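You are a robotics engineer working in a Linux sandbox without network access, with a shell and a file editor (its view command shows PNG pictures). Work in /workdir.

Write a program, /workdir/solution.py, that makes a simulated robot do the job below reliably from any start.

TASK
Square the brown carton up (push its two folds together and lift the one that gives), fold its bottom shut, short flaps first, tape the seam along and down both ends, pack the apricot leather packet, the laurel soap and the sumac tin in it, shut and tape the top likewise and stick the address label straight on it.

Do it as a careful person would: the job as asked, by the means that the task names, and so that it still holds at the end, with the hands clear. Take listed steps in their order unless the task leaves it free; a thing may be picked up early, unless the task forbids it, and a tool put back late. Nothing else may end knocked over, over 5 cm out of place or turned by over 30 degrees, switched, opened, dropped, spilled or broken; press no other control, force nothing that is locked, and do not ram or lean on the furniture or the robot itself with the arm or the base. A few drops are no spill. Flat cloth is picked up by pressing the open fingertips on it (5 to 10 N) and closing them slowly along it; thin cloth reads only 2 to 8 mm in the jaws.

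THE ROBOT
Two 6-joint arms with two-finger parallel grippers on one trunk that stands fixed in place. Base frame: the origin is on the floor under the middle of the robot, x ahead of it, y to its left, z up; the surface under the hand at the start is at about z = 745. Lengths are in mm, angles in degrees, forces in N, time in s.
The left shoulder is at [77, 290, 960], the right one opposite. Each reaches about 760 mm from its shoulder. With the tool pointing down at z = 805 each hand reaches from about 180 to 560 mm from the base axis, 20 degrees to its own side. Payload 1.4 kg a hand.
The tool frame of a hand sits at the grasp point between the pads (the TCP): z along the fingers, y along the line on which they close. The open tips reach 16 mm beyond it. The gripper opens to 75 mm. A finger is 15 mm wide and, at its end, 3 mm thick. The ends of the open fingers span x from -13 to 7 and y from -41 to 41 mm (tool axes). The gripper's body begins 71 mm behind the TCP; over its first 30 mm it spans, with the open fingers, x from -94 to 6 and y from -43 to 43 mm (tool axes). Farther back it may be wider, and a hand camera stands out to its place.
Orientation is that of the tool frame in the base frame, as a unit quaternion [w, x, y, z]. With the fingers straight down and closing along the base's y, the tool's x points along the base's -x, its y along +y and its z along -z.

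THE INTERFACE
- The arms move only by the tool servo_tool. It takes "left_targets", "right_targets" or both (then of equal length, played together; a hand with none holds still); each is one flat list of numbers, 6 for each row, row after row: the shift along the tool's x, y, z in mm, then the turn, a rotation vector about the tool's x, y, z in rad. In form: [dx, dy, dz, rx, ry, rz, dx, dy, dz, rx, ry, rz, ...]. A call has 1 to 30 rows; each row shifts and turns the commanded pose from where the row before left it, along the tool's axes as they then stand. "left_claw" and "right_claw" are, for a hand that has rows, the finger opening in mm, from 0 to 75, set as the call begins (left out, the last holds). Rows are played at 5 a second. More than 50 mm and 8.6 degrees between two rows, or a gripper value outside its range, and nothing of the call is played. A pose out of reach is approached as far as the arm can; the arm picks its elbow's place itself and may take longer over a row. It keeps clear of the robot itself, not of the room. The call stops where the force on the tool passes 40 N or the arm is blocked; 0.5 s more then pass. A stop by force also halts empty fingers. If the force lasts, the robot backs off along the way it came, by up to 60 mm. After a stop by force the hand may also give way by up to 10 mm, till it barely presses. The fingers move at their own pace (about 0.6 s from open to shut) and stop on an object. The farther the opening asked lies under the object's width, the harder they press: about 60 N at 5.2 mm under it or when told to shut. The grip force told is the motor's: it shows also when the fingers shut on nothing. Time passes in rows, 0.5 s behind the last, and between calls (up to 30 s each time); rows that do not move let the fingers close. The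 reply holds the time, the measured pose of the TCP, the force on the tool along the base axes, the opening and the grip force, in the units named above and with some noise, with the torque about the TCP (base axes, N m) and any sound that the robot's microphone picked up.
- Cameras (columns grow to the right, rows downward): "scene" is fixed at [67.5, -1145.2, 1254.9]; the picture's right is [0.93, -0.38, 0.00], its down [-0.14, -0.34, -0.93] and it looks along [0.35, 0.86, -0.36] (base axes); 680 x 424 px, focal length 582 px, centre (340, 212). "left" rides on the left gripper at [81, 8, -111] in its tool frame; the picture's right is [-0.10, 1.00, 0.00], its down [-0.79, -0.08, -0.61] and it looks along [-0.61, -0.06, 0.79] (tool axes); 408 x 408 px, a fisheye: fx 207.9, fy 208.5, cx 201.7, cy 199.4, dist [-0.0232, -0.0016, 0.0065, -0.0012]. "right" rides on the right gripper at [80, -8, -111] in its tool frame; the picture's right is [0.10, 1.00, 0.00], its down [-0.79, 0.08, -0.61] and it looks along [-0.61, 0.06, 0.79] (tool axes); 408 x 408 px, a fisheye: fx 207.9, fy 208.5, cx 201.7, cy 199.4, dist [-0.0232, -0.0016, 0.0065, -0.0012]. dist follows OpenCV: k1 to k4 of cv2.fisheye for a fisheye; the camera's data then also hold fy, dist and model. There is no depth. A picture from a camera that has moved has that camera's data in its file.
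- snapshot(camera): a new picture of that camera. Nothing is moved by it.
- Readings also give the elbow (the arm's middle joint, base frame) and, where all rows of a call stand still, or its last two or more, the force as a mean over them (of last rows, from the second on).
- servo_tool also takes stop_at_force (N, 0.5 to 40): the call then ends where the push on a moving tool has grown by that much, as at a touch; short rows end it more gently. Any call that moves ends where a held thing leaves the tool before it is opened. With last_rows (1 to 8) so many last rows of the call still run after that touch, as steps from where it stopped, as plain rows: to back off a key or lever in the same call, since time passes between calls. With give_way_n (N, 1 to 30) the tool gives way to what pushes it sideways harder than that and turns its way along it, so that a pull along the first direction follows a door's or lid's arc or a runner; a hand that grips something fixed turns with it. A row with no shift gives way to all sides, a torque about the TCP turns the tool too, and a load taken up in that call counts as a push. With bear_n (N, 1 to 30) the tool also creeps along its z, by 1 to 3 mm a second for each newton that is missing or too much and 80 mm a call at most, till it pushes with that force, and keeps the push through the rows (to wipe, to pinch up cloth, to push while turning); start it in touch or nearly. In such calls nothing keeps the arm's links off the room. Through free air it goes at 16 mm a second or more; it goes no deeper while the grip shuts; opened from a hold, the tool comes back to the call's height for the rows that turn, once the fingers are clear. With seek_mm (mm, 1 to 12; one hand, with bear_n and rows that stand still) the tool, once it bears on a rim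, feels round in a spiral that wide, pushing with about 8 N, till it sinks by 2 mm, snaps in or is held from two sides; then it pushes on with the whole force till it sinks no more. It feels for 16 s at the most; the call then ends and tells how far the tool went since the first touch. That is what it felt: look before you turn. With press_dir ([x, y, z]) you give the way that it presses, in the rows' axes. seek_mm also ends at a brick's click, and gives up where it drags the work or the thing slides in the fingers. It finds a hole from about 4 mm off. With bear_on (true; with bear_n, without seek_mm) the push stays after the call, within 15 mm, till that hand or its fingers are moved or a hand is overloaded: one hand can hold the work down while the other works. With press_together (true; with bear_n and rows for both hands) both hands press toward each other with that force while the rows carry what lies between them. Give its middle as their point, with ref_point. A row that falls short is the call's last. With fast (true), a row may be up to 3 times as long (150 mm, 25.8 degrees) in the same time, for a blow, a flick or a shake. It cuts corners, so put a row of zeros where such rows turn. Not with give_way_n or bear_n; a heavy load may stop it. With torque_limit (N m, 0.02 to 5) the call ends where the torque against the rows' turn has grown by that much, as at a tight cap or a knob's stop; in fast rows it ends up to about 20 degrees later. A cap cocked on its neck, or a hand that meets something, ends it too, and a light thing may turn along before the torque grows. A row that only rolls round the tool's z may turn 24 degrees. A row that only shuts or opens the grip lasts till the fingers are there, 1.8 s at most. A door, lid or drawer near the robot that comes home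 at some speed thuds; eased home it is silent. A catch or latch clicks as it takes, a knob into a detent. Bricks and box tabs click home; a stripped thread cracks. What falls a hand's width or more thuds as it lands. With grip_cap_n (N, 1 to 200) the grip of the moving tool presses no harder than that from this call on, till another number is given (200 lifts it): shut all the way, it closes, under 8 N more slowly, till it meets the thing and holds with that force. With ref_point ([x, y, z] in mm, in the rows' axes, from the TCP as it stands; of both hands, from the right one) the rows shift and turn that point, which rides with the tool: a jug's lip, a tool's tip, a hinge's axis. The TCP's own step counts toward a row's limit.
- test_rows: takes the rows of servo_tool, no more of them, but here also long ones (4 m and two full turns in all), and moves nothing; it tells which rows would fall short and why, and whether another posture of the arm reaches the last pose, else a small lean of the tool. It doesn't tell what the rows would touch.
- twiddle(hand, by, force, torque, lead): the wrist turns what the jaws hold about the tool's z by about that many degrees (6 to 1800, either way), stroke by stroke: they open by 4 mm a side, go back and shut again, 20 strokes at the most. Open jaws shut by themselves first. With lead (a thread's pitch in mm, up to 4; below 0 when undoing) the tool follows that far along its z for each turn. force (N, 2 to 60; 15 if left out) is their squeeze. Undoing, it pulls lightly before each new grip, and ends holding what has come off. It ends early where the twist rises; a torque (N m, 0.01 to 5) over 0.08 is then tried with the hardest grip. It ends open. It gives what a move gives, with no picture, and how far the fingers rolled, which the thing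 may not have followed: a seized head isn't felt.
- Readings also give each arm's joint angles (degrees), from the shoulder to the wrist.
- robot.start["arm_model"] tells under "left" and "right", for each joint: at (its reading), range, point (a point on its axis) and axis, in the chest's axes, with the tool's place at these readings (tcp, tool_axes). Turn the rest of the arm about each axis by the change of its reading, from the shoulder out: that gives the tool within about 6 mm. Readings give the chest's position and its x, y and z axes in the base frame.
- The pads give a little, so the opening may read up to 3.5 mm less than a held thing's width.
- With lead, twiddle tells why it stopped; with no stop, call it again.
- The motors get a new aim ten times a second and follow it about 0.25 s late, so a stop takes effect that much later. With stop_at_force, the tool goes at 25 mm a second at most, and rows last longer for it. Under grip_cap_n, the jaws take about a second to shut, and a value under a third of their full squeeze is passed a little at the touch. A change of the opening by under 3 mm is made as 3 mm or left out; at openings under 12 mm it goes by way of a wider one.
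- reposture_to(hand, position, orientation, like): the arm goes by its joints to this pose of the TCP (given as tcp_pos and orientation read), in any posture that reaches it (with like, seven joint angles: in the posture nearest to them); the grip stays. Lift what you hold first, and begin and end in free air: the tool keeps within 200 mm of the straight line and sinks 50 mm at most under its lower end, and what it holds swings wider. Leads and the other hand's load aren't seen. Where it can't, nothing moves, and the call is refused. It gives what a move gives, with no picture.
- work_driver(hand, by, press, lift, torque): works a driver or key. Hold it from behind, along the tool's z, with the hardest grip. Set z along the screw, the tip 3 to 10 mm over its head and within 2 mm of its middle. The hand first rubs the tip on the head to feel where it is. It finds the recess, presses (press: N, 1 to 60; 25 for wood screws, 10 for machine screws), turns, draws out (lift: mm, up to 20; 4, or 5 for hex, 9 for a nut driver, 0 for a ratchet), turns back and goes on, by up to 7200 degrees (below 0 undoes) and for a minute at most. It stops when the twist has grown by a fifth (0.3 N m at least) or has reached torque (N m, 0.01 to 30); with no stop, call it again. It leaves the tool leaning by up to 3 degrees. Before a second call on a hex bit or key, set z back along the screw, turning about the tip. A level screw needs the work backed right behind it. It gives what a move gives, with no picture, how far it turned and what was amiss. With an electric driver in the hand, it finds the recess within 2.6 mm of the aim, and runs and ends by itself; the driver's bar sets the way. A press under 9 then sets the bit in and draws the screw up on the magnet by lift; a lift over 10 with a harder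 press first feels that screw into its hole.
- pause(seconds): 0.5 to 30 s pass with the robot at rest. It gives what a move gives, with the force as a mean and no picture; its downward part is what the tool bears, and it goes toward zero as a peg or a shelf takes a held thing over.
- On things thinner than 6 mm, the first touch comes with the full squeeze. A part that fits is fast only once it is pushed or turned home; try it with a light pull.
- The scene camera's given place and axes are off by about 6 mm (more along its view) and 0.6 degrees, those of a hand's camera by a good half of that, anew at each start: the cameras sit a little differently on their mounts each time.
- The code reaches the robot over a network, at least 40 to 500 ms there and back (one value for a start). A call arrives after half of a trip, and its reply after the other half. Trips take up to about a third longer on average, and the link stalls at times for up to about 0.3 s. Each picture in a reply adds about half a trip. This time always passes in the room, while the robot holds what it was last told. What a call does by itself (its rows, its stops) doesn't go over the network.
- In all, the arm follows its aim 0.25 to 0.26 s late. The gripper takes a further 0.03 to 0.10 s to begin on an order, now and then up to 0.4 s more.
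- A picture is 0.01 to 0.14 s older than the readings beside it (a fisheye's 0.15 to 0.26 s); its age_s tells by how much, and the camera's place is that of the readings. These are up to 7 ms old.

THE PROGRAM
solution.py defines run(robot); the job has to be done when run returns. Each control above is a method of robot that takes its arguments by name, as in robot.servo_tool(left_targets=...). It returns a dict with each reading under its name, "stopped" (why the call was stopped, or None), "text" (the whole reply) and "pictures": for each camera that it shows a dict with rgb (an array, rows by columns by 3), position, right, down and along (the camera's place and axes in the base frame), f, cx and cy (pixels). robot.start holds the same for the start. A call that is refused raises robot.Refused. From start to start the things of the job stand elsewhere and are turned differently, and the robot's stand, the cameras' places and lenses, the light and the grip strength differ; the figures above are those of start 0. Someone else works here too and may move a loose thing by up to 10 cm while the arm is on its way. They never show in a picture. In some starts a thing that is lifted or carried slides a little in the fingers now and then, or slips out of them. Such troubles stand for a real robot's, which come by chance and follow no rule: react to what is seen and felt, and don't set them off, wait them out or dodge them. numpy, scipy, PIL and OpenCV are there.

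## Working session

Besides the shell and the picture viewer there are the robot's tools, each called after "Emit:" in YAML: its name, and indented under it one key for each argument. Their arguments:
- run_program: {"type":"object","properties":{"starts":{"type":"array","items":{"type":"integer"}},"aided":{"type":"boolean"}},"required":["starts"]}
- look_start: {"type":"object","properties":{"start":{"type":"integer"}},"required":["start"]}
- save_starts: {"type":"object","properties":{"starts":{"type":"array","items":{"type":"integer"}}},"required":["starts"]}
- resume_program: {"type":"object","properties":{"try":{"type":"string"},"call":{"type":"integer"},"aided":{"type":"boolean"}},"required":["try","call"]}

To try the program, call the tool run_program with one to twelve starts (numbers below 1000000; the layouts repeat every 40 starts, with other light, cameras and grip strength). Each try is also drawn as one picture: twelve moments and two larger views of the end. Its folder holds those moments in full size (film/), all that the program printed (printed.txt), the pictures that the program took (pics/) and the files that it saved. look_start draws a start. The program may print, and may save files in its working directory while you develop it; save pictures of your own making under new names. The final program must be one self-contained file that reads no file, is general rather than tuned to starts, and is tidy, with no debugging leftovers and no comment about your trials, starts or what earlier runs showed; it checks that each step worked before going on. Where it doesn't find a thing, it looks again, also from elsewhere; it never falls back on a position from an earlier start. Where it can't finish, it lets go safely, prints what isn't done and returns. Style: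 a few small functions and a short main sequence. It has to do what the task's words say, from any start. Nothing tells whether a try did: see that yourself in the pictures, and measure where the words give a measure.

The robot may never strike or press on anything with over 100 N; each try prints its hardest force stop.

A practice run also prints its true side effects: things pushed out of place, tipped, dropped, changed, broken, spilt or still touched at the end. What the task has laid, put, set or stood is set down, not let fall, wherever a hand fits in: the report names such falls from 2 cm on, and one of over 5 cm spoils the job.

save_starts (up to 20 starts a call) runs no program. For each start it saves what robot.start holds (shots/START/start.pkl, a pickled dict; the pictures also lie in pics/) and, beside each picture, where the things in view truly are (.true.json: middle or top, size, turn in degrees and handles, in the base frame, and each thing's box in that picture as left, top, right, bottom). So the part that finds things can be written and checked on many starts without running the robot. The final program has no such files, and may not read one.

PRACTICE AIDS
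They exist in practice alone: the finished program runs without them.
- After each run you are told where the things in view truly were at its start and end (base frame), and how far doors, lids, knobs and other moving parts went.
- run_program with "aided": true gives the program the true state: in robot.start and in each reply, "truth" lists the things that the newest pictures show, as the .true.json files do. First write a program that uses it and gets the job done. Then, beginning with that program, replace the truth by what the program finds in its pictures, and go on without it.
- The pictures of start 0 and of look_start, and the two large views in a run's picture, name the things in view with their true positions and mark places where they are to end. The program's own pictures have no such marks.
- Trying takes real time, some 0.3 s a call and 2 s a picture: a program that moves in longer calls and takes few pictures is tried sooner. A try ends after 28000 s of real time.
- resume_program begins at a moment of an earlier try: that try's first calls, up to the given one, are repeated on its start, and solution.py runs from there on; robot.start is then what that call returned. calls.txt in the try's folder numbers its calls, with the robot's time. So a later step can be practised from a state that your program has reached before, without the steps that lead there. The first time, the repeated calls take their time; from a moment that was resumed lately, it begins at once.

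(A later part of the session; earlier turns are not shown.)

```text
truly, parts that move: brown carton back bottom flap turns from 90 (shut) to 0 (open) degrees: 0 at the start, -59.5 to 90.6 on the way, 90 at the end; brown carton right bottom flap turns from 90 (shut) to 0 (open) degrees: -0 at the start, -0 to 163.1 on the way, 90 at the end; brown carton back wall turns from 90 (shut) to 0 (open) degrees: 178 at the start, 45 to 178 on the way, 92.5 at the end; brown carton right wall turns from 90 (shut) to 0 (open) degrees: 2 at the start, 2 to 135 on the way, 87.5 at the end; brown carton left bottom flap turns from 90 (shut) to 0 (open) degrees: 0 at the start, 0 to 154.2 on the way, 89.7 at the end; brown carton front bottom flap turns from 90 (shut) to 0 (open) degrees: 0 at the start, 0 to 90.4 on the way, 90 at the end; brown carton back top flap turns from 90 (shut) to 0 (open) degrees: 0 at the start, -7.6 to 90.5 on the way, 90.5 at the end; brown carton right top flap turns from 90 (shut) to 0 (open) degrees: -0 at the start, -0 to 159.1 on the way, 96.9 at the end
874 Done.

start 181: the program ran to its end; ended at 2235 s after 1014 calls; force stops 0; side effects: none; picture: runs/094_start181/film.png
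truly, at the start (base frame, mm): apricot leather packet middle [682.0, 570.0, 760.0], turned 102.0 degrees; brown carton inside top [440.0, 234.0, 823.0], turned -115.0 degrees; laurel soap middle [504.0, -294.0, 766.0], turned 86.0 degrees; sumac tin middle [405.0, -283.0, 763.0], turned 82.0 degrees; address label middle [547.0, 541.0, 825.0], turned 102.0 degrees; brown carton left bottom flap middle [419.0, 283.0, 753.0], turned to 0.0 degrees (shut 90.0, open 0.0); brown carton front bottom flap middle [400.0, 253.0, 747.0], turned to 0.0 degrees (shut 90.0, open 0.0); brown carton back bottom flap middle [336.0, 117.0, 756.0], turned to 0.0 degrees (shut 90.0, open 0.0); brown carton left wall middle [500.0, 244.0, 753.0], turned to 2.0 degrees (shut 90.0, open 0.0); brown carton right bottom flap middle [325.0, 84.0, 749.0], turned to -0.0 degrees (shut 90.0, open 0.0); brown carton back wall middle [421.0, 77.0, 756.0], turned to 178.0 degrees (shut 90.0, open 0.0); red tape gun middle [458.0, -159.0, 779.0], turned 172.0 degrees; tape gun tray middle [451.0, -203.0, 751.0], turned 82.0 degrees; brown carton right wall middle [406.0, 45.0, 749.0], turned to 2.0 degrees (shut 90.0, open 0.0); brown carton left top flap middle [582.0, 206.0, 753.0], turned to 0.0 degrees (shut 90.0, open 0.0); brown carton front top flap middle [570.0, 172.0, 747.0], turned to 0.0 degrees (shut 90.0, open 0.0)
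truly, at the end (base frame, mm): brown carton middle [463.0, -7.0, 802.0], turned -165.0 degrees; address label middle [419.0, 103.0, 861.0], turned -76.0 degrees; red tape gun middle [464.0, -171.0, 779.0], turned -179.0 degrees; label feeder middle [522.0, 538.0, 787.0], turned 102.0 degrees; brown carton back top flap middle [427.0, 103.0, 858.0], turned to 90.5 degrees (shut 90.0, open 0.0); brown carton back wall middle [416.0, 140.0, 802.0], turned to 92.5 degrees (shut 90.0, open 0.0); tape gun tray middle [455.0, -203.0, 751.0], turned 83.0 degrees; brown carton left top flap middle [512.0, 85.0, 848.0], turned to 99.6 degrees (shut 90.0, open 0.0); brown carton right top flap middle [368.0, 48.0, 850.0], turned to 96.1 degrees (shut 90.0, open 0.0); brown carton back bottom flap middle [427.0, 103.0, 747.0], turned to 90.0 degrees (shut 90.0, open 0.0); brown carton front top flap middle [453.0, 30.0, 858.0], turned to 90.5 degrees (shut 90.0, open 0.0); brown carton left wall middle [548.0, 97.0, 802.0], turned to 87.5 degrees (shut 90.0, open 0.0); label tray middle [597.0, 553.0, 751.0], turned 102.0 degrees; brown carton right wall middle [332.0, 37.0, 802.0], turned to 87.5 degrees (shut 90.0, open 0.0)
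truly, parts that move: brown carton left bottom flap turns from 90 (shut) to 0 (open) degrees: 0 at the start, 0 to 153.3 on the way, 89.7 at the end; brown carton front bottom flap turns from 90 (shut) to 0 (open) degrees: 0 at the start, -0.1 to 90.4 on the way, 90 at the end; brown carton back bottom flap turns from 90 (shut) to 0 (open) degrees: 0 at the start, -58.5 to 90.6 on the way, 90 at the end; brown carton left wall turns from 90 (shut) to 0 (open) degrees: 2 at the start, 2 to 135 on the way, 87.5 at the end; brown carton right bottom flap turns from 90 (shut) to 0 (open) degrees: -0 at the start, -0 to 165.7 on the way, 89.7 at the end; brown carton back wall turns from 90 (shut) to 0 (open) degrees: 178 at the start, 45 to 178 on the way, 92.5 at the end; brown carton right wall turns from 90 (shut) to 0 (open) degrees: 2 at the start, 2 to 135 on the way, 87.5 at the end; brown carton left top flap turns from 90 (shut) to 0 (open) degrees: 0 at the start, -3.4 to 163.7 on the way, 99.6 at the end
132 rack_gun: what the right hand held has slipped out
979 return_trays: the label tray's rim is not between the fingers
1014 Done.

start 65: the program ran to its end; ended at 1726 s after 779 calls; force stops 0; side effects: none; picture: runs/094_start65/film.png
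truly, at the start (base frame, mm): apricot leather packet middle [547.0, 269.0, 760.0], turned 81.0 degrees; brown carton inside top [370.0, -49.0, 823.0], turned -80.0 degrees; laurel soap middle [353.0, -368.0, 766.0], turned -92.0 degrees; sumac tin middle [452.0, -376.0, 763.0], turned -96.0 degrees; address label middle [411.0, 290.0, 825.0], turned 81.0 degrees; brown carton back bottom flap middle [353.0, -205.0, 756.0], turned to 0.0 degrees (shut 90.0, open 0.0); brown carton right bottom flap middle [363.0, -238.0, 749.0], turned to -0.0 degrees (shut 90.0, open 0.0); brown carton left bottom flap middle [324.0, -22.0, 753.0], turned to 0.0 degrees (shut 90.0, open 0.0); brown carton front bottom flap middle [326.0, -57.0, 747.0], turned to 0.0 degrees (shut 90.0, open 0.0); brown carton back wall middle [445.0, -188.0, 756.0], turned to 178.0 degrees (shut 90.0, open 0.0); brown carton right wall middle [452.0, -223.0, 749.0], turned to 2.0 degrees (shut 90.0, open 0.0); brown carton left wall middle [412.0, -6.0, 753.0], turned to 2.0 degrees (shut 90.0, open 0.0); label feeder middle [379.0, 295.0, 787.0], turned 81.0 degrees; brown carton back top flap middle [538.0, -171.0, 756.0], turned to 0.0 degrees (shut 90.0, open 0.0); brown carton left top flap middle [501.0, 10.0, 753.0], turned to 0.0 degrees (shut 90.0, open 0.0); brown carton right top flap middle [540.0, -206.0, 749.0], turned to -0.0 degrees (shut 90.0, open 0.0)
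truly, at the end (base frame, mm): brown carton middle [464.0, -126.0, 802.0], turned -164.0 degrees; address label middle [426.0, -15.0, 860.0], turned -76.0 degrees; label feeder middle [379.0, 295.0, 787.0], turned 81.0 degrees; red tape gun middle [401.0, -503.0, 779.0], turned -6.0 degrees; tape gun tray middle [410.0, -457.0, 751.0], turned -96.0 degrees; label tray middle [454.0, 284.0, 751.0], turned 81.0 degrees; balcony door left sash middle [589.0, 541.0, 1107.0], slid to 0.0 (shut 0.0, open 600.0); brown carton front top flap middle [453.0, -89.0, 858.0], turned to 90.5 degrees (shut 90.0, open 0.0); brown carton right top flap middle [368.0, -73.0, 851.0], turned to 95.1 degrees (shut 90.0, open 0.0); brown carton right wall middle [332.0, -84.0, 802.0], turned to 87.9 degrees (shut 90.0, open 0.0); brown carton back top flap middle [426.0, -17.0, 858.0], turned to 90.5 degrees (shut 90.0, open 0.0); brown carton left top flap middle [511.0, -33.0, 849.0], turned to 97.4 degrees (shut 90.0, open 0.0); brown carton back wall middle [415.0, 20.0, 802.0], turned to 92.1 degrees (shut 90.0, open 0.0); pane tray middle [500.0, -403.0, 595.0], turned -90.0 degrees; brown carton left wall middle [547.0, -21.0, 802.0], turned to 87.9 degrees (shut 90.0, open 0.0)
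truly, parts that move: brown carton back bottom flap turns from 90 (shut) to 0 (open) degrees: 0 at the start, -58.7 to 90.7 on the way, 90 at the end; brown carton right bottom flap turns from 90 (shut) to 0 (open) degrees: -0 at the start, -0 to 162.7 on the way, 89.7 at the end; brown carton left bottom flap turns from 90 (shut) to 0 (open) degrees: 0 at the start, 0 to 156.4 on the way, 89.7 at the end; brown carton front bottom flap turns from 90 (shut) to 0 (open) degrees: 0 at the start, 0 to 90.5 on the way, 90 at the end; brown carton back wall turns from 90 (shut) to 0 (open) degrees: 178 at the start, 45 to 178 on the way, 92.1 at the end; brown carton right wall turns from 90 (shut) to 0 (open) degrees: 2 at the start, 2 to 135 on the way, 87.9 at the end; brown carton left wall turns from 90 (shut) to 0 (open) degrees: 2 at the start, 2 to 135 on the way, 87.9 at the end; brown carton back top flap turns from 90 (shut) to 0 (open) degrees: 0 at the start, -8 to 90.5 on the way, 90.5 at the end
779 Done.

start 43: the program ran to its end; ended at 898 s after 361 calls; force stops 0; side effects: gun tray was pushed out of place; picture: runs/094_start43/film.png
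truly, at the start (base frame, mm): apricot leather packet middle [493.0, 368.0, 760.0], turned -177.0 degrees; brown carton inside top [376.0, 0.0, 823.0], turned -106.0 degrees; laurel soap middle [368.0, -363.0, 766.0], turned -93.0 degrees; sumac tin middle [467.0, -374.0, 763.0], turned -97.0 degrees; address label middle [500.0, 230.0, 825.0], turned -177.0 degrees; brown carton back bottom flap middle [293.0, -133.0, 756.0], turned to 0.0 degrees (shut 90.0, open 0.0); brown carton right bottom flap middle [287.0, -167.0, 749.0], turned to -0.0 degrees (shut 90.0, open 0.0); brown carton back wall middle [383.0, -158.0, 756.0], turned to 178.0 degrees (shut 90.0, open 0.0); brown carton left bottom flap middle [347.0, 44.0, 753.0], turned to 0.0 degrees (shut 90.0, open 0.0); brown carton right wall middle [374.0, -192.0, 749.0], turned to 2.0 degrees (shut 90.0, open 0.0); brown carton front bottom flap middle [334.0, 12.0, 747.0], turned to 0.0 degrees (shut 90.0, open 0.0); label feeder middle [502.0, 197.0, 787.0], turned -177.0 degrees; brown carton back top flap middle [474.0, -183.0, 756.0], turned to 0.0 degrees (shut 90.0, open 0.0); brown carton left wall middle [433.0, 20.0, 753.0], turned to 2.0 degrees (shut 90.0, open 0.0); brown carton right top flap middle [461.0, -216.0, 749.0], turned to -0.0 degrees (shut 90.0, open 0.0); brown carton front top flap middle [514.0, -39.0, 747.0], turned to 0.0 degrees (shut 90.0, open 0.0)
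truly, at the end (base frame, mm): brown carton middle [488.0, -341.0, 876.0], turned 24.0 degrees; apricot leather packet middle [493.0, 368.0, 760.0], turned -177.0 degrees; brown carton inside top [457.0, -271.0, 926.0], turned 24.0 degrees; laurel soap middle [360.0, -443.0, 766.0], turned -90.0 degrees; sumac tin middle [460.0, -447.0, 763.0], turned -94.0 degrees; address label middle [500.0, 230.0, 825.0], turned -177.0 degrees; brown carton left bottom flap middle [392.0, -301.0, 925.0], turned to 94.7 degrees (shut 90.0, open 0.0); brown carton front bottom flap middle [481.0, -325.0, 966.0], turned to 27.4 degrees (shut 90.0, open 0.0); brown carton left wall middle [357.0, -315.0, 876.0], turned to 88.0 degrees (shut 90.0, open 0.0); brown carton back bottom flap middle [423.0, -183.0, 966.0], turned to -27.8 degrees (shut 90.0, open 0.0); brown carton right bottom flap middle [526.0, -239.0, 924.0], turned to 96.8 degrees (shut 90.0, open 0.0); brown carton back wall middle [430.0, -199.0, 876.0], turned to 92.0 degrees (shut 90.0, open 0.0); brown carton left top flap middle [356.0, -316.0, 787.0], turned to -1.3 degrees (shut 90.0, open 0.0); brown carton front top flap middle [488.0, -341.0, 783.0], turned to 0.3 degrees (shut 90.0, open 0.0); brown carton right wall middle [561.0, -225.0, 876.0], turned to 88.0 degrees (shut 90.0, open 0.0); brown carton back top flap middle [430.0, -199.0, 783.0], turned to 0.4 degrees (shut 90.0, open 0.0)
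truly, parts that move: brown carton back bottom flap turns from 90 (shut) to 0 (open) degrees: 0 at the start, -60.3 to 43.3 on the way, -27.8 at the end; brown carton right bottom flap turns from 90 (shut) to 0 (open) degrees: -0 at the start, -0.1 to 159.6 on the way, 96.8 at the end; brown carton back wall turns from 90 (shut) to 0 (open) degrees: 178 at the start, 45 to 178 on the way, 92 at the end; brown carton left bottom flap turns from 90 (shut) to 0 (open) degrees: 0 at the start, 0 to 156.2 on the way, 94.7 at the end; brown carton right wall turns from 90 (shut) to 0 (open) degrees: 2 at the start, 2 to 135 on the way, 88 at the end; brown carton front bottom flap turns from 90 (shut) to 0 (open) degrees: 0 at the start, 0 to 90.4 on the way, 27.4 at the end; brown carton back top flap turns from 90 (shut) to 0 (open) degrees: 0 at the start, -4.8 to 1.9 on the way, 0.4 at the end; brown carton left wall turns from 90 (shut) to 0 (open) degrees: 2 at the start, 2 to 135 on the way, 88 at the end
258 fold_long: the finger has slid off the left flap
284 fold_long: the right flap is not between the fingers
307 fold_long: the right flap is not between the fingers
344 fold_long: the right hand has no room to work
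353 GAVE UP fold_long
361 Not done: folding its bottom shut; taping its bottom; turning it over; packing it; folding its top shut; taping its top; sticking the label on

start 1041: the program ran to its end; ended at 2196 s after 832 calls; force stops 0; side effects: none; picture: runs/094_start1041/film.png
truly, at the start (base frame, mm): apricot leather packet middle [505.0, 384.0, 760.0], turned 69.0 degrees; brown carton inside top [400.0, 102.0, 823.0], turned -90.0 degrees; laurel soap middle [369.0, -213.0, 766.0], turned -82.0 degrees; sumac tin middle [468.0, -204.0, 763.0], turned -86.0 degrees; address label middle [376.0, 433.0, 825.0], turned 69.0 degrees; brown carton back bottom flap middle [356.0, -48.0, 756.0], turned to 0.0 degrees (shut 90.0, open 0.0); brown carton right bottom flap middle [360.0, -83.0, 749.0], turned to -0.0 degrees (shut 90.0, open 0.0); brown carton front bottom flap middle [356.0, 102.0, 747.0], turned to 0.0 degrees (shut 90.0, open 0.0); brown carton left bottom flap middle [360.0, 137.0, 753.0], turned to 0.0 degrees (shut 90.0, open 0.0); brown carton back wall middle [450.0, -48.0, 756.0], turned to 178.0 degrees (shut 90.0, open 0.0); brown carton right wall middle [450.0, -83.0, 749.0], turned to 2.0 degrees (shut 90.0, open 0.0); brown carton left wall middle [450.0, 137.0, 753.0], turned to 2.0 degrees (shut 90.0, open 0.0); label feeder middle [345.0, 445.0, 787.0], turned 69.0 degrees; brown carton back top flap middle [544.0, -48.0, 756.0], turned to 0.0 degrees (shut 90.0, open 0.0); brown carton right top flap middle [540.0, -83.0, 749.0], turned to -0.0 degrees (shut 90.0, open 0.0); label tray middle [416.0, 418.0, 751.0], turned 69.0 degrees
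truly, at the end (base frame, mm): brown carton middle [449.0, -100.0, 802.0], turned -167.0 degrees; address label middle [417.0, 13.0, 861.0], turned -77.0 degrees; label feeder middle [345.0, 445.0, 787.0], turned 69.0 degrees; red tape gun middle [431.0, -343.0, 779.0], turned 0.0 degrees; label tray middle [416.0, 418.0, 751.0], turned 69.0 degrees; tape gun tray middle [436.0, -290.0, 751.0], turned -86.0 degrees; brown carton front top flap middle [440.0, -63.0, 858.0], turned to 90.4 degrees (shut 90.0, open 0.0); balcony door left sash middle [589.0, 641.0, 1107.0], slid to 0.0 (shut 0.0, open 600.0); brown carton back wall middle [407.0, 48.0, 802.0], turned to 92.5 degrees (shut 90.0, open 0.0); brown carton right top flap middle [356.0, -42.0, 852.0], turned to 92.6 degrees (shut 90.0, open 0.0); brown carton back top flap middle [415.0, 11.0, 858.0], turned to 90.4 degrees (shut 90.0, open 0.0); brown carton right wall middle [319.0, -52.0, 802.0], turned to 87.5 degrees (shut 90.0, open 0.0); brown carton left top flap middle [500.0, -10.0, 850.0], turned to 96.5 degrees (shut 90.0, open 0.0); brown carton front bottom flap middle [440.0, -63.0, 747.0], turned to 90.0 degrees (shut 90.0, open 0.0); brown carton left wall middle [536.0, 0.0, 802.0], turned to 87.5 degrees (shut 90.0, open 0.0); carton leaflet middle [748.0, 156.0, 878.0], turned -78.0 degrees
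truly, parts that move: brown carton back bottom flap turns from 90 (shut) to 0 (open) degrees: 0 at the start, -59.4 to 90.5 on the way, 90 at the end; brown carton right bottom flap turns from 90 (shut) to 0 (open) degrees: -0 at the start, -0.1 to 159.5 on the way, 89.7 at the end; brown carton front bottom flap turns from 90 (shut) to 0 (open) degrees: 0 at the start, 0 to 90.4 on the way, 90 at the end; brown carton left bottom flap turns from 90 (shut) to 0 (open) degrees: 0 at the start, 0 to 155.3 on the way, 89.7 at the end; brown carton back wall turns from 90 (shut) to 0 (open) degrees: 178 at the start, 45 to 178 on the way, 92.5 at the end; brown carton right wall turns from 90 (shut) to 0 (open) degrees: 2 at the start, 2 to 135 on the way, 87.5 at the end; brown carton left wall turns from 90 (shut) to 0 (open) degrees: 2 at the start, 2 to 135 on the way, 87.5 at the end; brown carton back top flap turns from 90 (shut) to 0 (open) degrees: 0 at the start, -7.7 to 90.4 on the way, 90.4 at the end
832 Done.

start 1049: the program ran to its end; ended at 2004 s after 902 calls; force stops 0; side effects: none; picture: runs/094_start1049/film.png
truly, at the start (base frame, mm): apricot leather packet middle [500.0, 422.0, 760.0], turned -72.0 degrees; brown carton inside top [479.0, 140.0, 823.0], turned -89.0 degrees; laurel soap middle [572.0, -366.0, 766.0], turned 92.0 degrees; sumac tin middle [472.0, -364.0, 763.0], turned 88.0 degrees; address label middle [632.0, 465.0, 825.0], turned -72.0 degrees; brown carton left bottom flap middle [438.0, 174.0, 753.0], turned to 0.0 degrees (shut 90.0, open 0.0); brown carton front bottom flap middle [435.0, 139.0, 747.0], turned to 0.0 degrees (shut 90.0, open 0.0); brown carton back bottom flap middle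 [439.0, -11.0, 756.0], turned to 0.0 degrees (shut 90.0, open 0.0); brown carton left wall middle [528.0, 176.0, 753.0], turned to 2.0 degrees (shut 90.0, open 0.0); red tape gun middle [513.0, -236.0, 779.0], turned 178.0 degrees; tape gun tray middle [510.0, -280.0, 751.0], turned 88.0 degrees; brown carton back wall middle [532.0, -9.0, 756.0], turned to 178.0 degrees (shut 90.0, open 0.0); brown carton left top flap middle [618.0, 178.0, 753.0], turned to 0.0 degrees (shut 90.0, open 0.0); brown carton front top flap middle [623.0, 143.0, 747.0], turned to 0.0 degrees (shut 90.0, open 0.0)
truly, at the end (base frame, mm): brown carton middle [407.0, -26.0, 802.0], turned -163.0 degrees; address label middle [365.0, 84.0, 860.0], turned -74.0 degrees; red tape gun middle [507.0, -234.0, 779.0], turned 179.0 degrees; tape gun tray middle [510.0, -277.0, 751.0], turned 89.0 degrees; brown carton back wall middle [355.0, 119.0, 802.0], turned to 92.5 degrees (shut 90.0, open 0.0); brown carton back top flap middle [366.0, 83.0, 858.0], turned to 90.5 degrees (shut 90.0, open 0.0); label tray middle [591.0, 452.0, 751.0], turned -72.0 degrees; brown carton left top flap middle [452.0, 67.0, 851.0], turned to 94.5 degrees (shut 90.0, open 0.0); brown carton left wall middle [488.0, 80.0, 802.0], turned to 87.5 degrees (shut 90.0, open 0.0); label feeder middle [663.0, 475.0, 787.0], turned -72.0 degrees; brown carton right top flap middle [310.0, 26.0, 848.0], turned to 98.6 degrees (shut 90.0, open 0.0); brown carton front top flap middle [396.0, 11.0, 858.0], turned to 90.3 degrees (shut 90.0, open 0.0); brown carton right wall middle [274.0, 14.0, 802.0], turned to 87.5 degrees (shut 90.0, open 0.0); balcony door left sash middle [639.0, 691.0, 1107.0], slid to 0.0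 (shut 0.0, open 600.0); brown carton front bottom flap middle [396.0, 11.0, 747.0], turned to 90.0 degrees (shut 90.0, open 0.0)
truly, parts that move: brown carton left bottom flap turns from 90 (shut) to 0 (open) degrees: 0 at the start, 0 to 155.4 on the way, 89.7 at the end; brown carton front bottom flap turns from 90 (shut) to 0 (open) degrees: 0 at the start, 0 to 90.5 on the way, 90 at the end; brown carton back bottom flap turns from 90 (shut) to 0 (open) degrees: 0 at the start, -59.2 to 90.5 on the way, 90 at the end; brown carton left wall turns from 90 (shut) to 0 (open) degrees: 2 at the start, 2 to 135 on the way, 87.5 at the end; brown carton back wall turns from 90 (shut) to 0 (open) degrees: 178 at the start, 45 to 178 on the way, 92.5 at the end; brown carton left top flap turns from 90 (shut) to 0 (open) degrees: 0 at the start, -2.9 to 155.4 on the way, 94.5 at the end; brown carton front top flap turns from 90 (shut) to 0 (open) degrees: 0 at the start, -0.9 to 90.4 on the way, 90.3 at the end; brown carton back top flap turns from 90 (shut) to 0 (open) degrees: 0 at the start, -8 to 90.5 on the way, 90.5 at the end
902 Done.

start 1051: the program ran to its end; ended at 1539 s after 603 calls; force stops 0; side effects: none; picture: runs/094_start1051/film.png
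truly, at the start (base frame, mm): apricot leather packet middle [542.0, 440.0, 760.0], turned -94.0 degrees; brown carton inside top [406.0, 134.0, 823.0], turned -103.0 degrees; laurel soap middle [522.0, -384.0, 766.0], turned 78.0 degrees; sumac tin middle [425.0, -359.0, 763.0], turned 74.0 degrees; address label middle [680.0, 429.0, 825.0], turned -94.0 degrees; brown carton left bottom flap middle [375.0, 177.0, 753.0], turned to 0.0 degrees (shut 90.0, open 0.0); brown carton front bottom flap middle [363.0, 144.0, 747.0], turned to 0.0 degrees (shut 90.0, open 0.0); brown carton back bottom flap middle [329.0, -2.0, 756.0], turned to 0.0 degrees (shut 90.0, open 0.0); brown carton back wall middle [420.0, -23.0, 756.0], turned to 178.0 degrees (shut 90.0, open 0.0); brown carton left wall middle [462.0, 157.0, 753.0], turned to 2.0 degrees (shut 90.0, open 0.0); red tape gun middle [496.0, -244.0, 779.0], turned 164.0 degrees; brown carton back top flap middle [512.0, -45.0, 756.0], turned to 0.0 degrees (shut 90.0, open 0.0); brown carton left top flap middle [550.0, 136.0, 753.0], turned to 0.0 degrees (shut 90.0, open 0.0); brown carton front top flap middle [546.0, 101.0, 747.0], turned to 0.0 degrees (shut 90.0, open 0.0); tape gun tray middle [482.0, -287.0, 751.0], turned 74.0 degrees
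truly, at the end (base frame, mm): brown carton middle [379.0, 102.0, 876.0], turned -64.0 degrees; apricot leather packet middle [542.0, 440.0, 760.0], turned -94.0 degrees; brown carton inside top [448.0, 136.0, 926.0], turned -64.0 degrees; laurel soap middle [521.0, -387.0, 766.0], turned 77.0 degrees; sumac tin middle [424.0, -361.0, 763.0], turned 73.0 degrees; address label middle [680.0, 429.0, 825.0], turned -94.0 degrees; brown carton left wall middle [400.0, 234.0, 876.0], turned to 87.8 degrees (shut 90.0, open 0.0); brown carton left bottom flap middle [415.0, 199.0, 925.0], turned to 94.5 degrees (shut 90.0, open 0.0); brown carton back bottom flap middle [493.0, 152.0, 956.0], turned to 50.9 degrees (shut 90.0, open 0.0); brown carton left top flap middle [400.0, 234.0, 787.0], turned to -0.7 degrees (shut 90.0, open 0.0); brown carton front bottom flap middle [407.0, 116.0, 955.0], turned to 53.3 degrees (shut 90.0, open 0.0); brown carton back wall middle [519.0, 165.0, 876.0], turned to 92.2 degrees (shut 90.0, open 0.0); tape gun tray middle [482.0, -289.0, 751.0], turned 74.0 degrees; brown carton back top flap middle [518.0, 165.0, 783.0], turned to 1.6 degrees (shut 90.0, open 0.0); brown carton right bottom flap middle [483.0, 68.0, 923.0], turned to 98.2 degrees (shut 90.0, open 0.0); brown carton front top flap middle [380.0, 102.0, 783.0], turned to 1.0 degrees (shut 90.0, open 0.0)
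truly, parts that move: brown carton left bottom flap turns from 90 (shut) to 0 (open) degrees: 0 at the start, 0 to 155.5 on the way, 94.5 at the end; brown carton front bottom flap turns from 90 (shut) to 0 (open) degrees: 0 at the start, 0 to 90.5 on the way, 53.3 at the end; brown carton back bottom flap turns from 90 (shut) to 0 (open) degrees: 0 at the start, -58.2 to 90.6 on the way, 50.9 at the end; brown carton back wall turns from 90 (shut) to 0 (open) degrees: 178 at the start, 45 to 178 on the way, 92.2 at the end; brown carton left wall turns from 90 (shut) to 0 (open) degrees: 2 at the start, 2 to 135 on the way, 87.8 at the end; brown carton back top flap turns from 90 (shut) to 0 (open) degrees: 0 at the start, -0.6 to 2.4 on the way, 1.6 at the end; brown carton left top flap turns from 90 (shut) to 0 (open) degrees: 0 at the start, -0.7 to 0 on the way, -0.7 at the end; brown carton front top flap turns from 90 (shut) to 0 (open) degrees: 0 at the start, -0.6 to 6.3 on the way, 1 at the end
355 tape: what the right hand held has slipped out
374 tape: the carton is not to be seen
391 tape: the carton is not to be seen
408 tape: the carton is not to be seen
417 GAVE UP tape
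430 push_carton_aside: the carton is not to be seen
447 push_carton_aside: the carton is not to be seen
466 push_carton_aside: the carton is not to be seen
483 push_carton_aside: the carton is not to be seen
492 GAVE UP push_carton_aside
509 return_gun: the gun is not to be seen
527 return_gun: the carton is not to be seen
544 return_gun: the carton is not to be seen
561 return_gun: the carton is not to be seen
570 GAVE UP return_gun
603 Not done: taping its bottom; turning it over; packing it; folding its top shut; taping its top; sticking the label on; clearing the trays' places; putting the tape gun back

start 1073: the program ran to its end; ended at 1875 s after 826 calls; force stops 0; side effects: none; picture: runs/094_start1073/film.png
truly, at the start (base frame, mm): apricot leather packet middle [499.0, 406.0, 760.0], turned -94.0 degrees; brown carton inside top [447.0, 76.0, 823.0], turned -82.0 degrees; laurel soap middle [394.0, -248.0, 766.0], turned -98.0 degrees; sumac tin middle [492.0, -268.0, 763.0], turned -102.0 degrees; address label middle [637.0, 397.0, 825.0], turned -94.0 degrees; brown carton left bottom flap middle [403.0, 105.0, 753.0], turned to 0.0 degrees (shut 90.0, open 0.0); brown carton back bottom flap middle [424.0, -78.0, 756.0], turned to 0.0 degrees (shut 90.0, open 0.0); brown carton front bottom flap middle [404.0, 70.0, 747.0], turned to 0.0 degrees (shut 90.0, open 0.0); brown carton right bottom flap middle [433.0, -113.0, 749.0], turned to -0.0 degrees (shut 90.0, open 0.0); brown carton left wall middle [492.0, 118.0, 753.0], turned to 2.0 degrees (shut 90.0, open 0.0); brown carton back wall middle [517.0, -65.0, 756.0], turned to 178.0 degrees (shut 90.0, open 0.0); brown carton right wall middle [522.0, -100.0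, 749.0], turned to 2.0 degrees (shut 90.0, open 0.0); brown carton left top flap middle [581.0, 130.0, 753.0], turned to 0.0 degrees (shut 90.0, open 0.0); tape gun tray middle [439.0, -343.0, 751.0], turned -102.0 degrees; red tape gun middle [428.0, -387.0, 779.0], turned -12.0 degrees; brown carton back top flap middle [610.0, -53.0, 756.0], turned to 0.0 degrees (shut 90.0, open 0.0)
truly, at the end (base frame, mm): brown carton middle [462.0, -128.0, 802.0], turned -162.0 degrees; address label middle [423.0, -20.0, 861.0], turned -68.0 degrees; red tape gun middle [434.0, -382.0, 779.0], turned -8.0 degrees; tape gun tray middle [440.0, -339.0, 751.0], turned -100.0 degrees; brown carton front top flap middle [450.0, -92.0, 858.0], turned to 90.5 degrees (shut 90.0, open 0.0); brown carton right top flap middle [364.0, -79.0, 851.0], turned to 94.3 degrees (shut 90.0, open 0.0); label tray middle [594.0, 400.0, 751.0], turned -94.0 degrees; brown carton right wall middle [328.0, -92.0, 802.0], turned to 87.5 degrees (shut 90.0, open 0.0); balcony door left sash middle [589.0, 641.0, 1107.0], slid to 0.0 (shut 0.0, open 600.0); label feeder middle [670.0, 395.0, 787.0], turned -94.0 degrees; brown carton back top flap middle [419.0, -21.0, 858.0], turned to 90.4 degrees (shut 90.0, open 0.0); brown carton left top flap middle [505.0, -34.0, 847.0], turned to 100.9 degrees (shut 90.0, open 0.0); brown carton back wall middle [407.0, 15.0, 802.0], turned to 92.5 degrees (shut 90.0, open 0.0); brown carton left wall middle [540.0, -21.0, 802.0], turned to 87.5 degrees (shut 90.0, open 0.0)
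truly, parts that move: brown carton left bottom flap turns from 90 (shut) to 0 (open) degrees: 0 at the start, 0 to 154.1 on the way, 89.7 at the end; brown carton back bottom flap turns from 90 (shut) to 0 (open) degrees: 0 at the start, -58.9 to 90.6 on the way, 90 at the end; brown carton front bottom flap turns from 90 (shut) to 0 (open) degrees: 0 at the start, 0 to 90.4 on the way, 90 at the end; brown carton right bottom flap turns from 90 (shut) to 0 (open) degrees: -0 at the start, -0.1 to 165.4 on the way, 90 at the end; brown carton left wall turns from 90 (shut) to 0 (open) degrees: 2 at the start, 2 to 135 on the way, 87.5 at the end; brown carton back wall turns from 90 (shut) to 0 (open) degrees: 178 at the start, 45 to 178 on the way, 92.5 at the end; brown carton right wall turns from 90 (shut) to 0 (open) degrees: 2 at the start, 2 to 135 on the way, 87.5 at the end; brown carton left top flap turns from 90 (shut) to 0 (open) degrees: 0 at the start, -2.9 to 165.8 on the way, 100.9 at the end
826 Done.

start 1077: the program ran to its end; ended at 621 s after 330 calls; force stops 0; side effects: none; picture: runs/094_start1077/film.png
truly, at the start (base frame, mm): apricot leather packet middle [443.0, 517.0, 760.0], turned -78.0 degrees; brown carton inside top [424.0, 236.0, 823.0], turned -88.0 degrees; laurel soap middle [518.0, -239.0, 766.0], turned 99.0 degrees; sumac tin middle [418.0, -250.0, 763.0], turned 95.0 degrees; address label middle [578.0, 546.0, 825.0], turned -78.0 degrees; red tape gun middle [444.0, -117.0, 779.0], turned -175.0 degrees; tape gun tray middle [446.0, -162.0, 751.0], turned 95.0 degrees; brown carton left bottom flap middle [382.0, 270.0, 753.0], turned to 0.0 degrees (shut 90.0, open 0.0); label tray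 middle [536.0, 537.0, 751.0], turned -78.0 degrees; brown carton front bottom flap middle [379.0, 234.0, 747.0], turned to 0.0 degrees (shut 90.0, open 0.0)
truly, at the end (base frame, mm): apricot leather packet middle [443.0, 517.0, 760.0], turned -78.0 degrees; brown carton inside top [424.0, 236.0, 823.0], turned -88.0 degrees; laurel soap middle [519.0, -237.0, 766.0], turned 100.0 degrees; sumac tin middle [343.0, -212.0, 763.0], turned 95.0 degrees; address label middle [578.0, 546.0, 825.0], turned -78.0 degrees; brown carton left bottom flap middle [382.0, 270.0, 753.0], turned to 0.0 degrees (shut 90.0, open 0.0); brown carton left wall middle [472.0, 272.0, 753.0], turned to 2.0 degrees (shut 90.0, open 0.0); brown carton front bottom flap middle [379.0, 234.0, 747.0], turned to 0.0 degrees (shut 90.0, open 0.0); brown carton left top flap middle [562.0, 275.0, 753.0], turned to 0.0 degrees (shut 90.0, open 0.0); red tape gun middle [354.0, -98.0, 788.0], turned -69.0 degrees; brown carton front top flap middle [567.0, 240.0, 747.0], turned to 0.0 degrees (shut 90.0, open 0.0); tape gun tray middle [445.0, -162.0, 751.0], turned 96.0 degrees; label tray middle [536.0, 537.0, 751.0], turned -78.0 degrees; label feeder middle [611.0, 553.0, 787.0], turned -78.0 degrees; brown carton back bottom flap middle [384.0, 85.0, 756.0], turned to 0.0 degrees (shut 90.0, open 0.0); brown carton back wall middle [478.0, 87.0, 756.0], turned to 178.0 degrees (shut 90.0, open 0.0)
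truly, parts that move: brown carton left bottom flap turns from 90 (shut) to 0 (open) degrees: 0 at the start, 0 to 0 on the way, 0 at the end; brown carton front bottom flap turns from 90 (shut) to 0 (open) degrees: 0 at the start, 0 to 0 on the way, 0 at the end; brown carton back bottom flap turns from 90 (shut) to 0 (open) degrees: 0 at the start, 0 to 0 on the way, 0 at the end; brown carton right bottom flap turns from 90 (shut) to 0 (open) degrees: -0 at the start, -0 to -0 on the way, -0 at the end; brown carton back wall turns from 90 (shut) to 0 (open) degrees: 178 at the start, 178 to 178 on the way, 178 at the end; brown carton right wall turns from 90 (shut) to 0 (open) degrees: 2 at the start, 2 to 2 on the way, 2 at the end; brown carton back top flap turns from 90 (shut) to 0 (open) degrees: 0 at the start, 0 to 0 on the way, 0 at the end; brown carton left wall turns from 90 (shut) to 0 (open) degrees: 2 at the start, 2 to 2 on the way, 2 at the end
99 rack_gun: the gun is not to be seen
127 rack_gun: the gun is not to be seen
154 rack_gun: the gun is not to be seen
182 rack_gun: the gun is not to be seen
191 GAVE UP rack_gun
208 return_gun: the gun is not to be seen
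234 return_gun: the gun is not to be seen
260 return_gun: the gun is not to be seen
286 return_gun: the gun is not to be seen
296 GAVE UP return_gun
330 Not done: looking over the table; squaring the carton up; folding its bottom shut; taping its bottom; turning it over; packing it; folding its top shut; taping its top; sticking the label on; putting the tape gun back

start 1066: the program ran to its end; ended at 1857 s after 830 calls; force stops 0; side effects: none; picture: runs/094_start1066/film.png
truly, at the start (base frame, mm): apricot leather packet middle [477.0, 382.0, 760.0], turned -157.0 degrees; brown carton inside top [400.0, 2.0, 823.0], turned -90.0 degrees; laurel soap middle [385.0, -317.0, 766.0], turned -93.0 degrees; sumac tin middle [485.0, -326.0, 763.0], turned -97.0 degrees; address label middle [531.0, 255.0, 825.0], turned -157.0 degrees; brown carton left bottom flap middle [360.0, 37.0, 753.0], turned to 0.0 degrees (shut 90.0, open 0.0); brown carton front bottom flap middle [356.0, 2.0, 747.0], turned to 0.0 degrees (shut 90.0, open 0.0); brown carton left wall middle [450.0, 37.0, 753.0], turned to 2.0 degrees (shut 90.0, open 0.0); red tape gun middle [434.0, -451.0, 779.0], turned -7.0 degrees; label feeder middle [543.0, 225.0, 787.0], turned -157.0 degrees; tape gun tray middle [441.0, -407.0, 751.0], turned -97.0 degrees; brown carton left top flap middle [540.0, 37.0, 753.0], turned to 0.0 degrees (shut 90.0, open 0.0); label tray middle [514.0, 295.0, 751.0], turned -157.0 degrees; brown carton front top flap middle [544.0, 2.0, 747.0], turned to 0.0 degrees (shut 90.0, open 0.0); brown carton back bottom flap middle [356.0, -148.0, 756.0], turned to 0.0 degrees (shut 90.0, open 0.0); brown carton back wall middle [450.0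, -148.0, 756.0], turned to 178.0 degrees (shut 90.0, open 0.0)
truly, at the end (base frame, mm): brown carton middle [459.0, -138.0, 802.0], turned -167.0 degrees; address label middle [425.0, -27.0, 861.0], turned 104.0 degrees; red tape gun middle [431.0, -454.0, 779.0], turned -7.0 degrees; tape gun tray middle [440.0, -406.0, 751.0], turned -96.0 degrees; label tray middle [515.0, 295.0, 751.0], turned -158.0 degrees; balcony door left sash middle [589.0, 541.0, 1107.0], slid to 0.0 (shut 0.0, open 600.0); label feeder middle [545.0, 225.0, 787.0], turned -158.0 degrees; brown carton front top flap middle [451.0, -101.0, 858.0], turned to 90.4 degrees (shut 90.0, open 0.0); brown carton right top flap middle [367.0, -79.0, 851.0], turned to 95.4 degrees (shut 90.0, open 0.0); brown carton right wall middle [330.0, -88.0, 802.0], turned to 87.5 degrees (shut 90.0, open 0.0); brown carton back top flap middle [427.0, -27.0, 858.0], turned to 90.4 degrees (shut 90.0, open 0.0); brown carton left top flap middle [511.0, -49.0, 851.0], turned to 95.0 degrees (shut 90.0, open 0.0); brown carton back wall middle [419.0, 10.0, 802.0], turned to 92.5 degrees (shut 90.0, open 0.0); brown carton left wall middle [548.0, -39.0, 802.0], turned to 87.5 degrees (shut 90.0, open 0.0)
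truly, parts that move: brown carton left bottom flap turns from 90 (shut) to 0 (open) degrees: 0 at the start, 0 to 159.4 on the way, 89.7 at the end; brown carton front bottom flap turns from 90 (shut) to 0 (open) degrees: 0 at the start, 0 to 90.5 on the way, 90 at the end; brown carton left wall turns from 90 (shut) to 0 (open) degrees: 2 at the start, 2 to 135 on the way, 87.5 at the end; brown carton left top flap turns from 90 (shut) to 0 (open) degrees: 0 at the start, -3.1 to 156.3 on the way, 95 at the end; brown carton front top flap turns from 90 (shut) to 0 (open) degrees: 0 at the start, -0.8 to 90.5 on the way, 90.4 at the end; brown carton back bottom flap turns from 90 (shut) to 0 (open) degrees: 0 at the start, -58.9 to 90.6 on the way, 90 at the end; brown carton back wall turns from 90 (shut) to 0 (open) degrees: 178 at the start, 45 to 178 on the way, 92.5 at the end; brown carton back top flap turns from 90 (shut) to 0 (open) degrees: 0 at the start, -7.7 to 90.5 on the way, 90.4 at the end
830 Done.
```

```bash
cd /workdir
sed -n '/checkpoint 7_/,/GAVE/p' runs/094_start43/dev.txt | cut -c1-250; echo ------; sed -n '/checkpoint 8_/,/GAVE/p' runs/094_start1051/dev.txt | cut -c1-250; echo ------;  sed -n '1,/TROUBLE/p' runs/094_start1077/dev.txt | cut -c1-250; echo -----; sed -n '/checkpoint 11_/,/trouble/p' runs/094_start1022/dev.txt | cut -c1-250; grep -o "acket\[[^]]*\]y[-0-9t]*" runs/094_start1022/dev.txt
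```

```text
checkpoint 7_fold_short at call 219
219  l [ 324.   13. 1110.] e[-1.  2.  4.] a0 P[ 1.  -0.7 -1.6] w34 r [ 302. -126. 1105.] e[-0.  0. -1.] a0 P[-0.3 -0.4  0.8] w0
12:1/-7 27:4/-7 41:3/-6 56:-3/-5 71:-5/-5 86:-6/-6 90:-2/-6 90:-2/-5 240 free l [393. -92. 941.] e[ 0.  1. -1.] a0 P[-0.1 -0.   0. ] w3 r [ 386. -111. 1024.] e[-1. -1. -0.] a0 P[-0.1  0.3 -0.3] w34
     B91 Bb-23 Bt2 C[ 413 -143  876]y12t90 Fb53 L89 Lb95 R89
-13:-13/6 2:-18/6 17:-7/-9 32:-0/-16 47:8/-17 57:11/-17 64:14/-18 68:16/-19 70:17/-19 71:16/-17 TROUBLE fold_long: the finger has slid off the left flap
['fold_long', 'bend', 'press']
259 trouble l [411. -37. 969.] e[12. 21. 10.] a5 P[  7.1 -12.7 -12.1] w36 r [ 395. -173.  921.] e[-15. -20.  -5.] a7 P[-2.3 11.3 -2. ] w70
     B93 Bb36 Bt-4 C[ 443 -163  876]y10t90 Ft3 L87 R87
box [0.265, 0.241, 0.247, 0.431, 0.38, 0.428]
centre [ 435.4 -117.4  875.8] 6.114347212788731 [-150, 20, -133, -257, 20]
TROUBLE fold_long: the right flap is not between the fingers
['fold_long', 'centre_box', 'hold_flap']
285 trouble l [ 433. -157.  995.] e[ 4. -8. 29.] a5 P[ 0.3 -0.  -2.4] w0 r [ 379. -370.  998.] e[-1. -2. -3.] a1 P[-0.3  0.4  1.7] w70
     Bb11 Bt-0 C[ 472 -222  876]y9t90 Ft1
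box [0.29, 0.469]
centre [ 454.8 -147.1  875.4] 9.028620679035997 [-98, 20, -100, -95, 20]
TROUBLE fold_long: the right flap is not between the fingers
['fold_long', 'centre_box', 'hold_flap']
308 trouble l [ 453. -186.  992.] e[ 4. -7. 26.] a4 P[ 1.3 -2.  -3. ] w0 r [ 380. -369. 1000.] e[ 0. -1. -0.] a0 P[ 0.4  0.1 -0.9] w70
     Bb14 C[ 482 -246  876]y9t90 Ft2
box [0.458, 0.461]
centre [ 465.5 -172.   874.1] 8.127508556687955 [-107, 20, -116, -113, 20]
box [0.25, 0.412]
TROUBLE fold_long: the right hand has no room to work
['fold_long', 'backstop', 'choose']
345 trouble l [ 326.   12. 1101.] e[ 0. -0. -2.] a0 P[-0.   0.   0.2] w34 r [ 303. -124. 1102.] e[-1.  1. -1.] a0 P[-0.5 -0.8  1.4] w70
      soap[ 360 -443  766]y-90t0 B92 Bb-28 C[ 486 -336  876]y21t90 Fb27 Ft0 L88 Lt-1 R88 c tin[ 460 -447  763]y-94t0
TROUBLE GAVE UP fold_long
------
checkpoint 8_fold_long at call 330
330  l [ 323.    7. 1109.] e[-1.  0.  4.] a0 P[ 1.1 -0.7 -1.9] w34 r [ 300. -131. 1104.] e[ 1.  0. -1.] a1 P[0.  0.1 0.3] w70
     Bt-0
gun [ 484.5 -306.8  747.7] 0.0 1.4 0.57
slid [ 0.1 -0.5] [ 0.1 -0.5]
  call 355 STOP stopped in row 18 (right hand): the held thing left the tool; the commanded pose is now the measured one
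  call 355 heard: thud, thud
TROUBLE tape: what the right hand held has slipped out
['tape', 'tape_far_end', 'go', 'play', '<genexpr>', '_spy_send', 'send']
356 trouble l [ 334. -109.  948.] e[0. 0. 0.] a0 P[0. 0. 0.] w75 r [ 497.  -40. 1101.] e[0. 0. 0.] a0 P[0. 0. 0.] w0
     Bb81 C[ 424 -160  876]y11t90 Fb73 Ft3
box [0.246, 0.237, 0.285, 0.278]
TROUBLE tape: the carton is not to be seen
['see_box']
375 trouble l [ 325.    5. 1102.] e[-1.  0. -3.] a1 P[ 0.1 -0.1  0.1] w75 r [ 301. -132. 1104.] e[ 0.  0. -1.] a0 P[-0.2 -0.3  0.7] w0
     Bb51 Bt2 C[379 102 876]y-64t90 Fb53 Ft1 Lb94
box [0.246, 0.24, 0.279, 0.273]
TROUBLE tape: the carton is not to be seen
['see_box']
392 trouble l [ 326.    4. 1103.] e[ 0. -1. -2.] a0 P[ 0.5 -0.2 -0.4] w75 r [ 302. -132. 1104.] e[ 1.  0. -1.] a0 P[-0.  -0.   0.1] w0
box [0.243, 0.236, 0.285, 0.271]
TROUBLE tape: the carton is not to be seen
['see_box']
409 trouble l [ 326.    5. 1104.] e[ 1. -0. -1.] a1 P[ 0.3 -0.4 -0.4] w75 r [ 302. -131. 1105.] e[1. 1. 0.] a0 P[ 0.1 -0.   0.1] w0
TROUBLE GAVE UP tape
------
{'carton': [1.3, 0.53], 'soap': [1.16, 0.57], 'tin': [1.2, 0.52], 'packet': [0.72, 0.54], 'label': [1.07, 0.5], 'gun': [1.42, 0.51]}
edge -360 256
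checkpoint 0_survey at call 36
36  l [378.  88. 953.] e[0. 0. 0.] a0 P[-0.2 -0.1  0.3] w75 r [ 456. -152.  975.] e[0. 0. 0.] a0 P[-0.2  0.1  0.2] w75
      soap[ 518 -239  766]y99t0 B178 Bb0 Bt0 Fb0 Ft0 L2 Lb0 R2 Rb-0 acket[443 517 760]y-78t0 c tin[ 418 -250  763]y95t0 e gun[ 444 -117  779]y-175t0 label[578 546 825]y-78t0
rim [-22.  122.   19.2] [-0.6  0.  -0.8]
51 rim l [ 380.  368. 1003.] e[-0.  0.  1.] a0 P[ 0.2 -0.1 -0.7] w0 r [ 479. -275.  767.] e[-1. -0.  3.] a1 P[ 3.   0.4 -6.7] w4
      soap[ 518 -238  766]y99t0 Lt0 c tin[ 342 -206  763]y94t0 eeder[611 553 787]y-78t0
54 slid l [ 380.  368. 1003.] e[-0.  0.  2.] a0 P[ 0.2 -0.  -0.7] w0 r [ 469. -430.  766.] e[ 1. -3.  2.] a1 P[ 1.  -2.8 -1.5] w4
      soap[ 511 -397  766]y92t0 c tin[ 341 -345  763]y87t0 e gun[ 452 -268  779]y178t0
56 slid l [ 380.  368. 1003.] e[-0.  0.  2.] a0 P[ 0.2 -0.  -0.7] w0 r [ 469. -431.  766.] e[ 3. -6.  4.] a2 P[ 2.  -2.5 -3.3] w4
gun tray [ 456.6 -303.   738.7] 180.0 0.7
checkpoint 1_make_room at call 63
63  l [ 380.  368. 1004.] e[-0.  0.  2.] a0 P[ 0.2 -0.  -0.7] w0 r [ 397. -304.  938.] e[1. 1. 3.] a0 P[ 0.2 -0.1 -1.2] w20
gun [ 418.1 -269.5  749.6] 179.0 1.28 0.6
grip [-77.  -27.5  28. ] [ 1. -0.  0.] 42.53684178861924
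77 turned l [ 380.  368. 1004.] e[-0.  0.  3.] a0 P[ 0.2 -0.  -1.2] w0 r [ 337. -374.  860.] e[ 0. -0.  1.] a0 P[ 0.1 -0.2 -0.3] w22
     e gun[ 358 -234  858]y-81t1
gun [ 392.9 -261.9  748.4] -75.0 1.41 0.27
gun [ 404.3 -258.   746. ] -71.0 1.16 0.39
gun [ 391.4 -267.   749.8] -76.0 1.36 0.31
gun [ 407.6 -257.7  746.1] -70.0 1.31 0.3
TROUBLE rack_gun: the gun is not to be seen
-----
checkpoint 11_set_upright at call 408
408  l [ 365.    8. 1036.] e[-1.  0.  3.] a1 P[ 0.5 -0.2 -1.1] w34 r [ 344. -123. 1032.] e[-0. -2. -1.] a0 P[ 0.2  0.5 -0.5] w67
     Bt1 C[ 456 -147  802]y-166t90 Rb96
packet [489.2 361.2 741.4] 135.0 1.17 0.64
packet [490.1 360.4 739.6] 135.0 1.19 0.67
423 gripped l [485. 363. 768.] e[-2. -1. -2.] a0 P[0.1 0.  0.9] w50 r [ 379. -369. 1001.] e[-1. -1. -1.] a0 P[0.1 0.2 0.1] w67
     acket[493 356 760]y135t0
428 in l [ 437. -102.  781.] e[-2.  2. -3.] a1 P[-0.   0.2  1.2] w50 r [ 379. -370. 1001.] e[-0. -1. -1.] a0 P[ 0.2  0.3 -0.3] w67
     Lb91 acket[ 444 -108  773]y-166t18
packet inside 0.64 [  49.6 -102.1  -56.7]
packet [724.3 168.  743.3] -7.0 0.44 0.35
packet [716.7  47.3 745.9] -6.0 0.49 0.36
packet [796.5 107.2 739.6] 59.0 0.4 0.24
packet [722.1  47.6 748.9] -8.0 0.5 0.35
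TROUBLE pack: the packet is not to be seen
['pack', 'pack_item', 'pick', 'see']
450 trouble l [430. 229. 951.] e[ 0.  0. -2.] a1 P[ 0.1 -0.1  0.3] w60 r [ 380. -370. 1001.] e[-0. -2. -0.] a0 P[ 0.2  0.3 -0.1] w67
acket[494 357 760]y135t0
acket[493 356 760]y135t0
acket[ 444 -108  773]y-166t18
acket[ 444 -109  762]y-166t0
```

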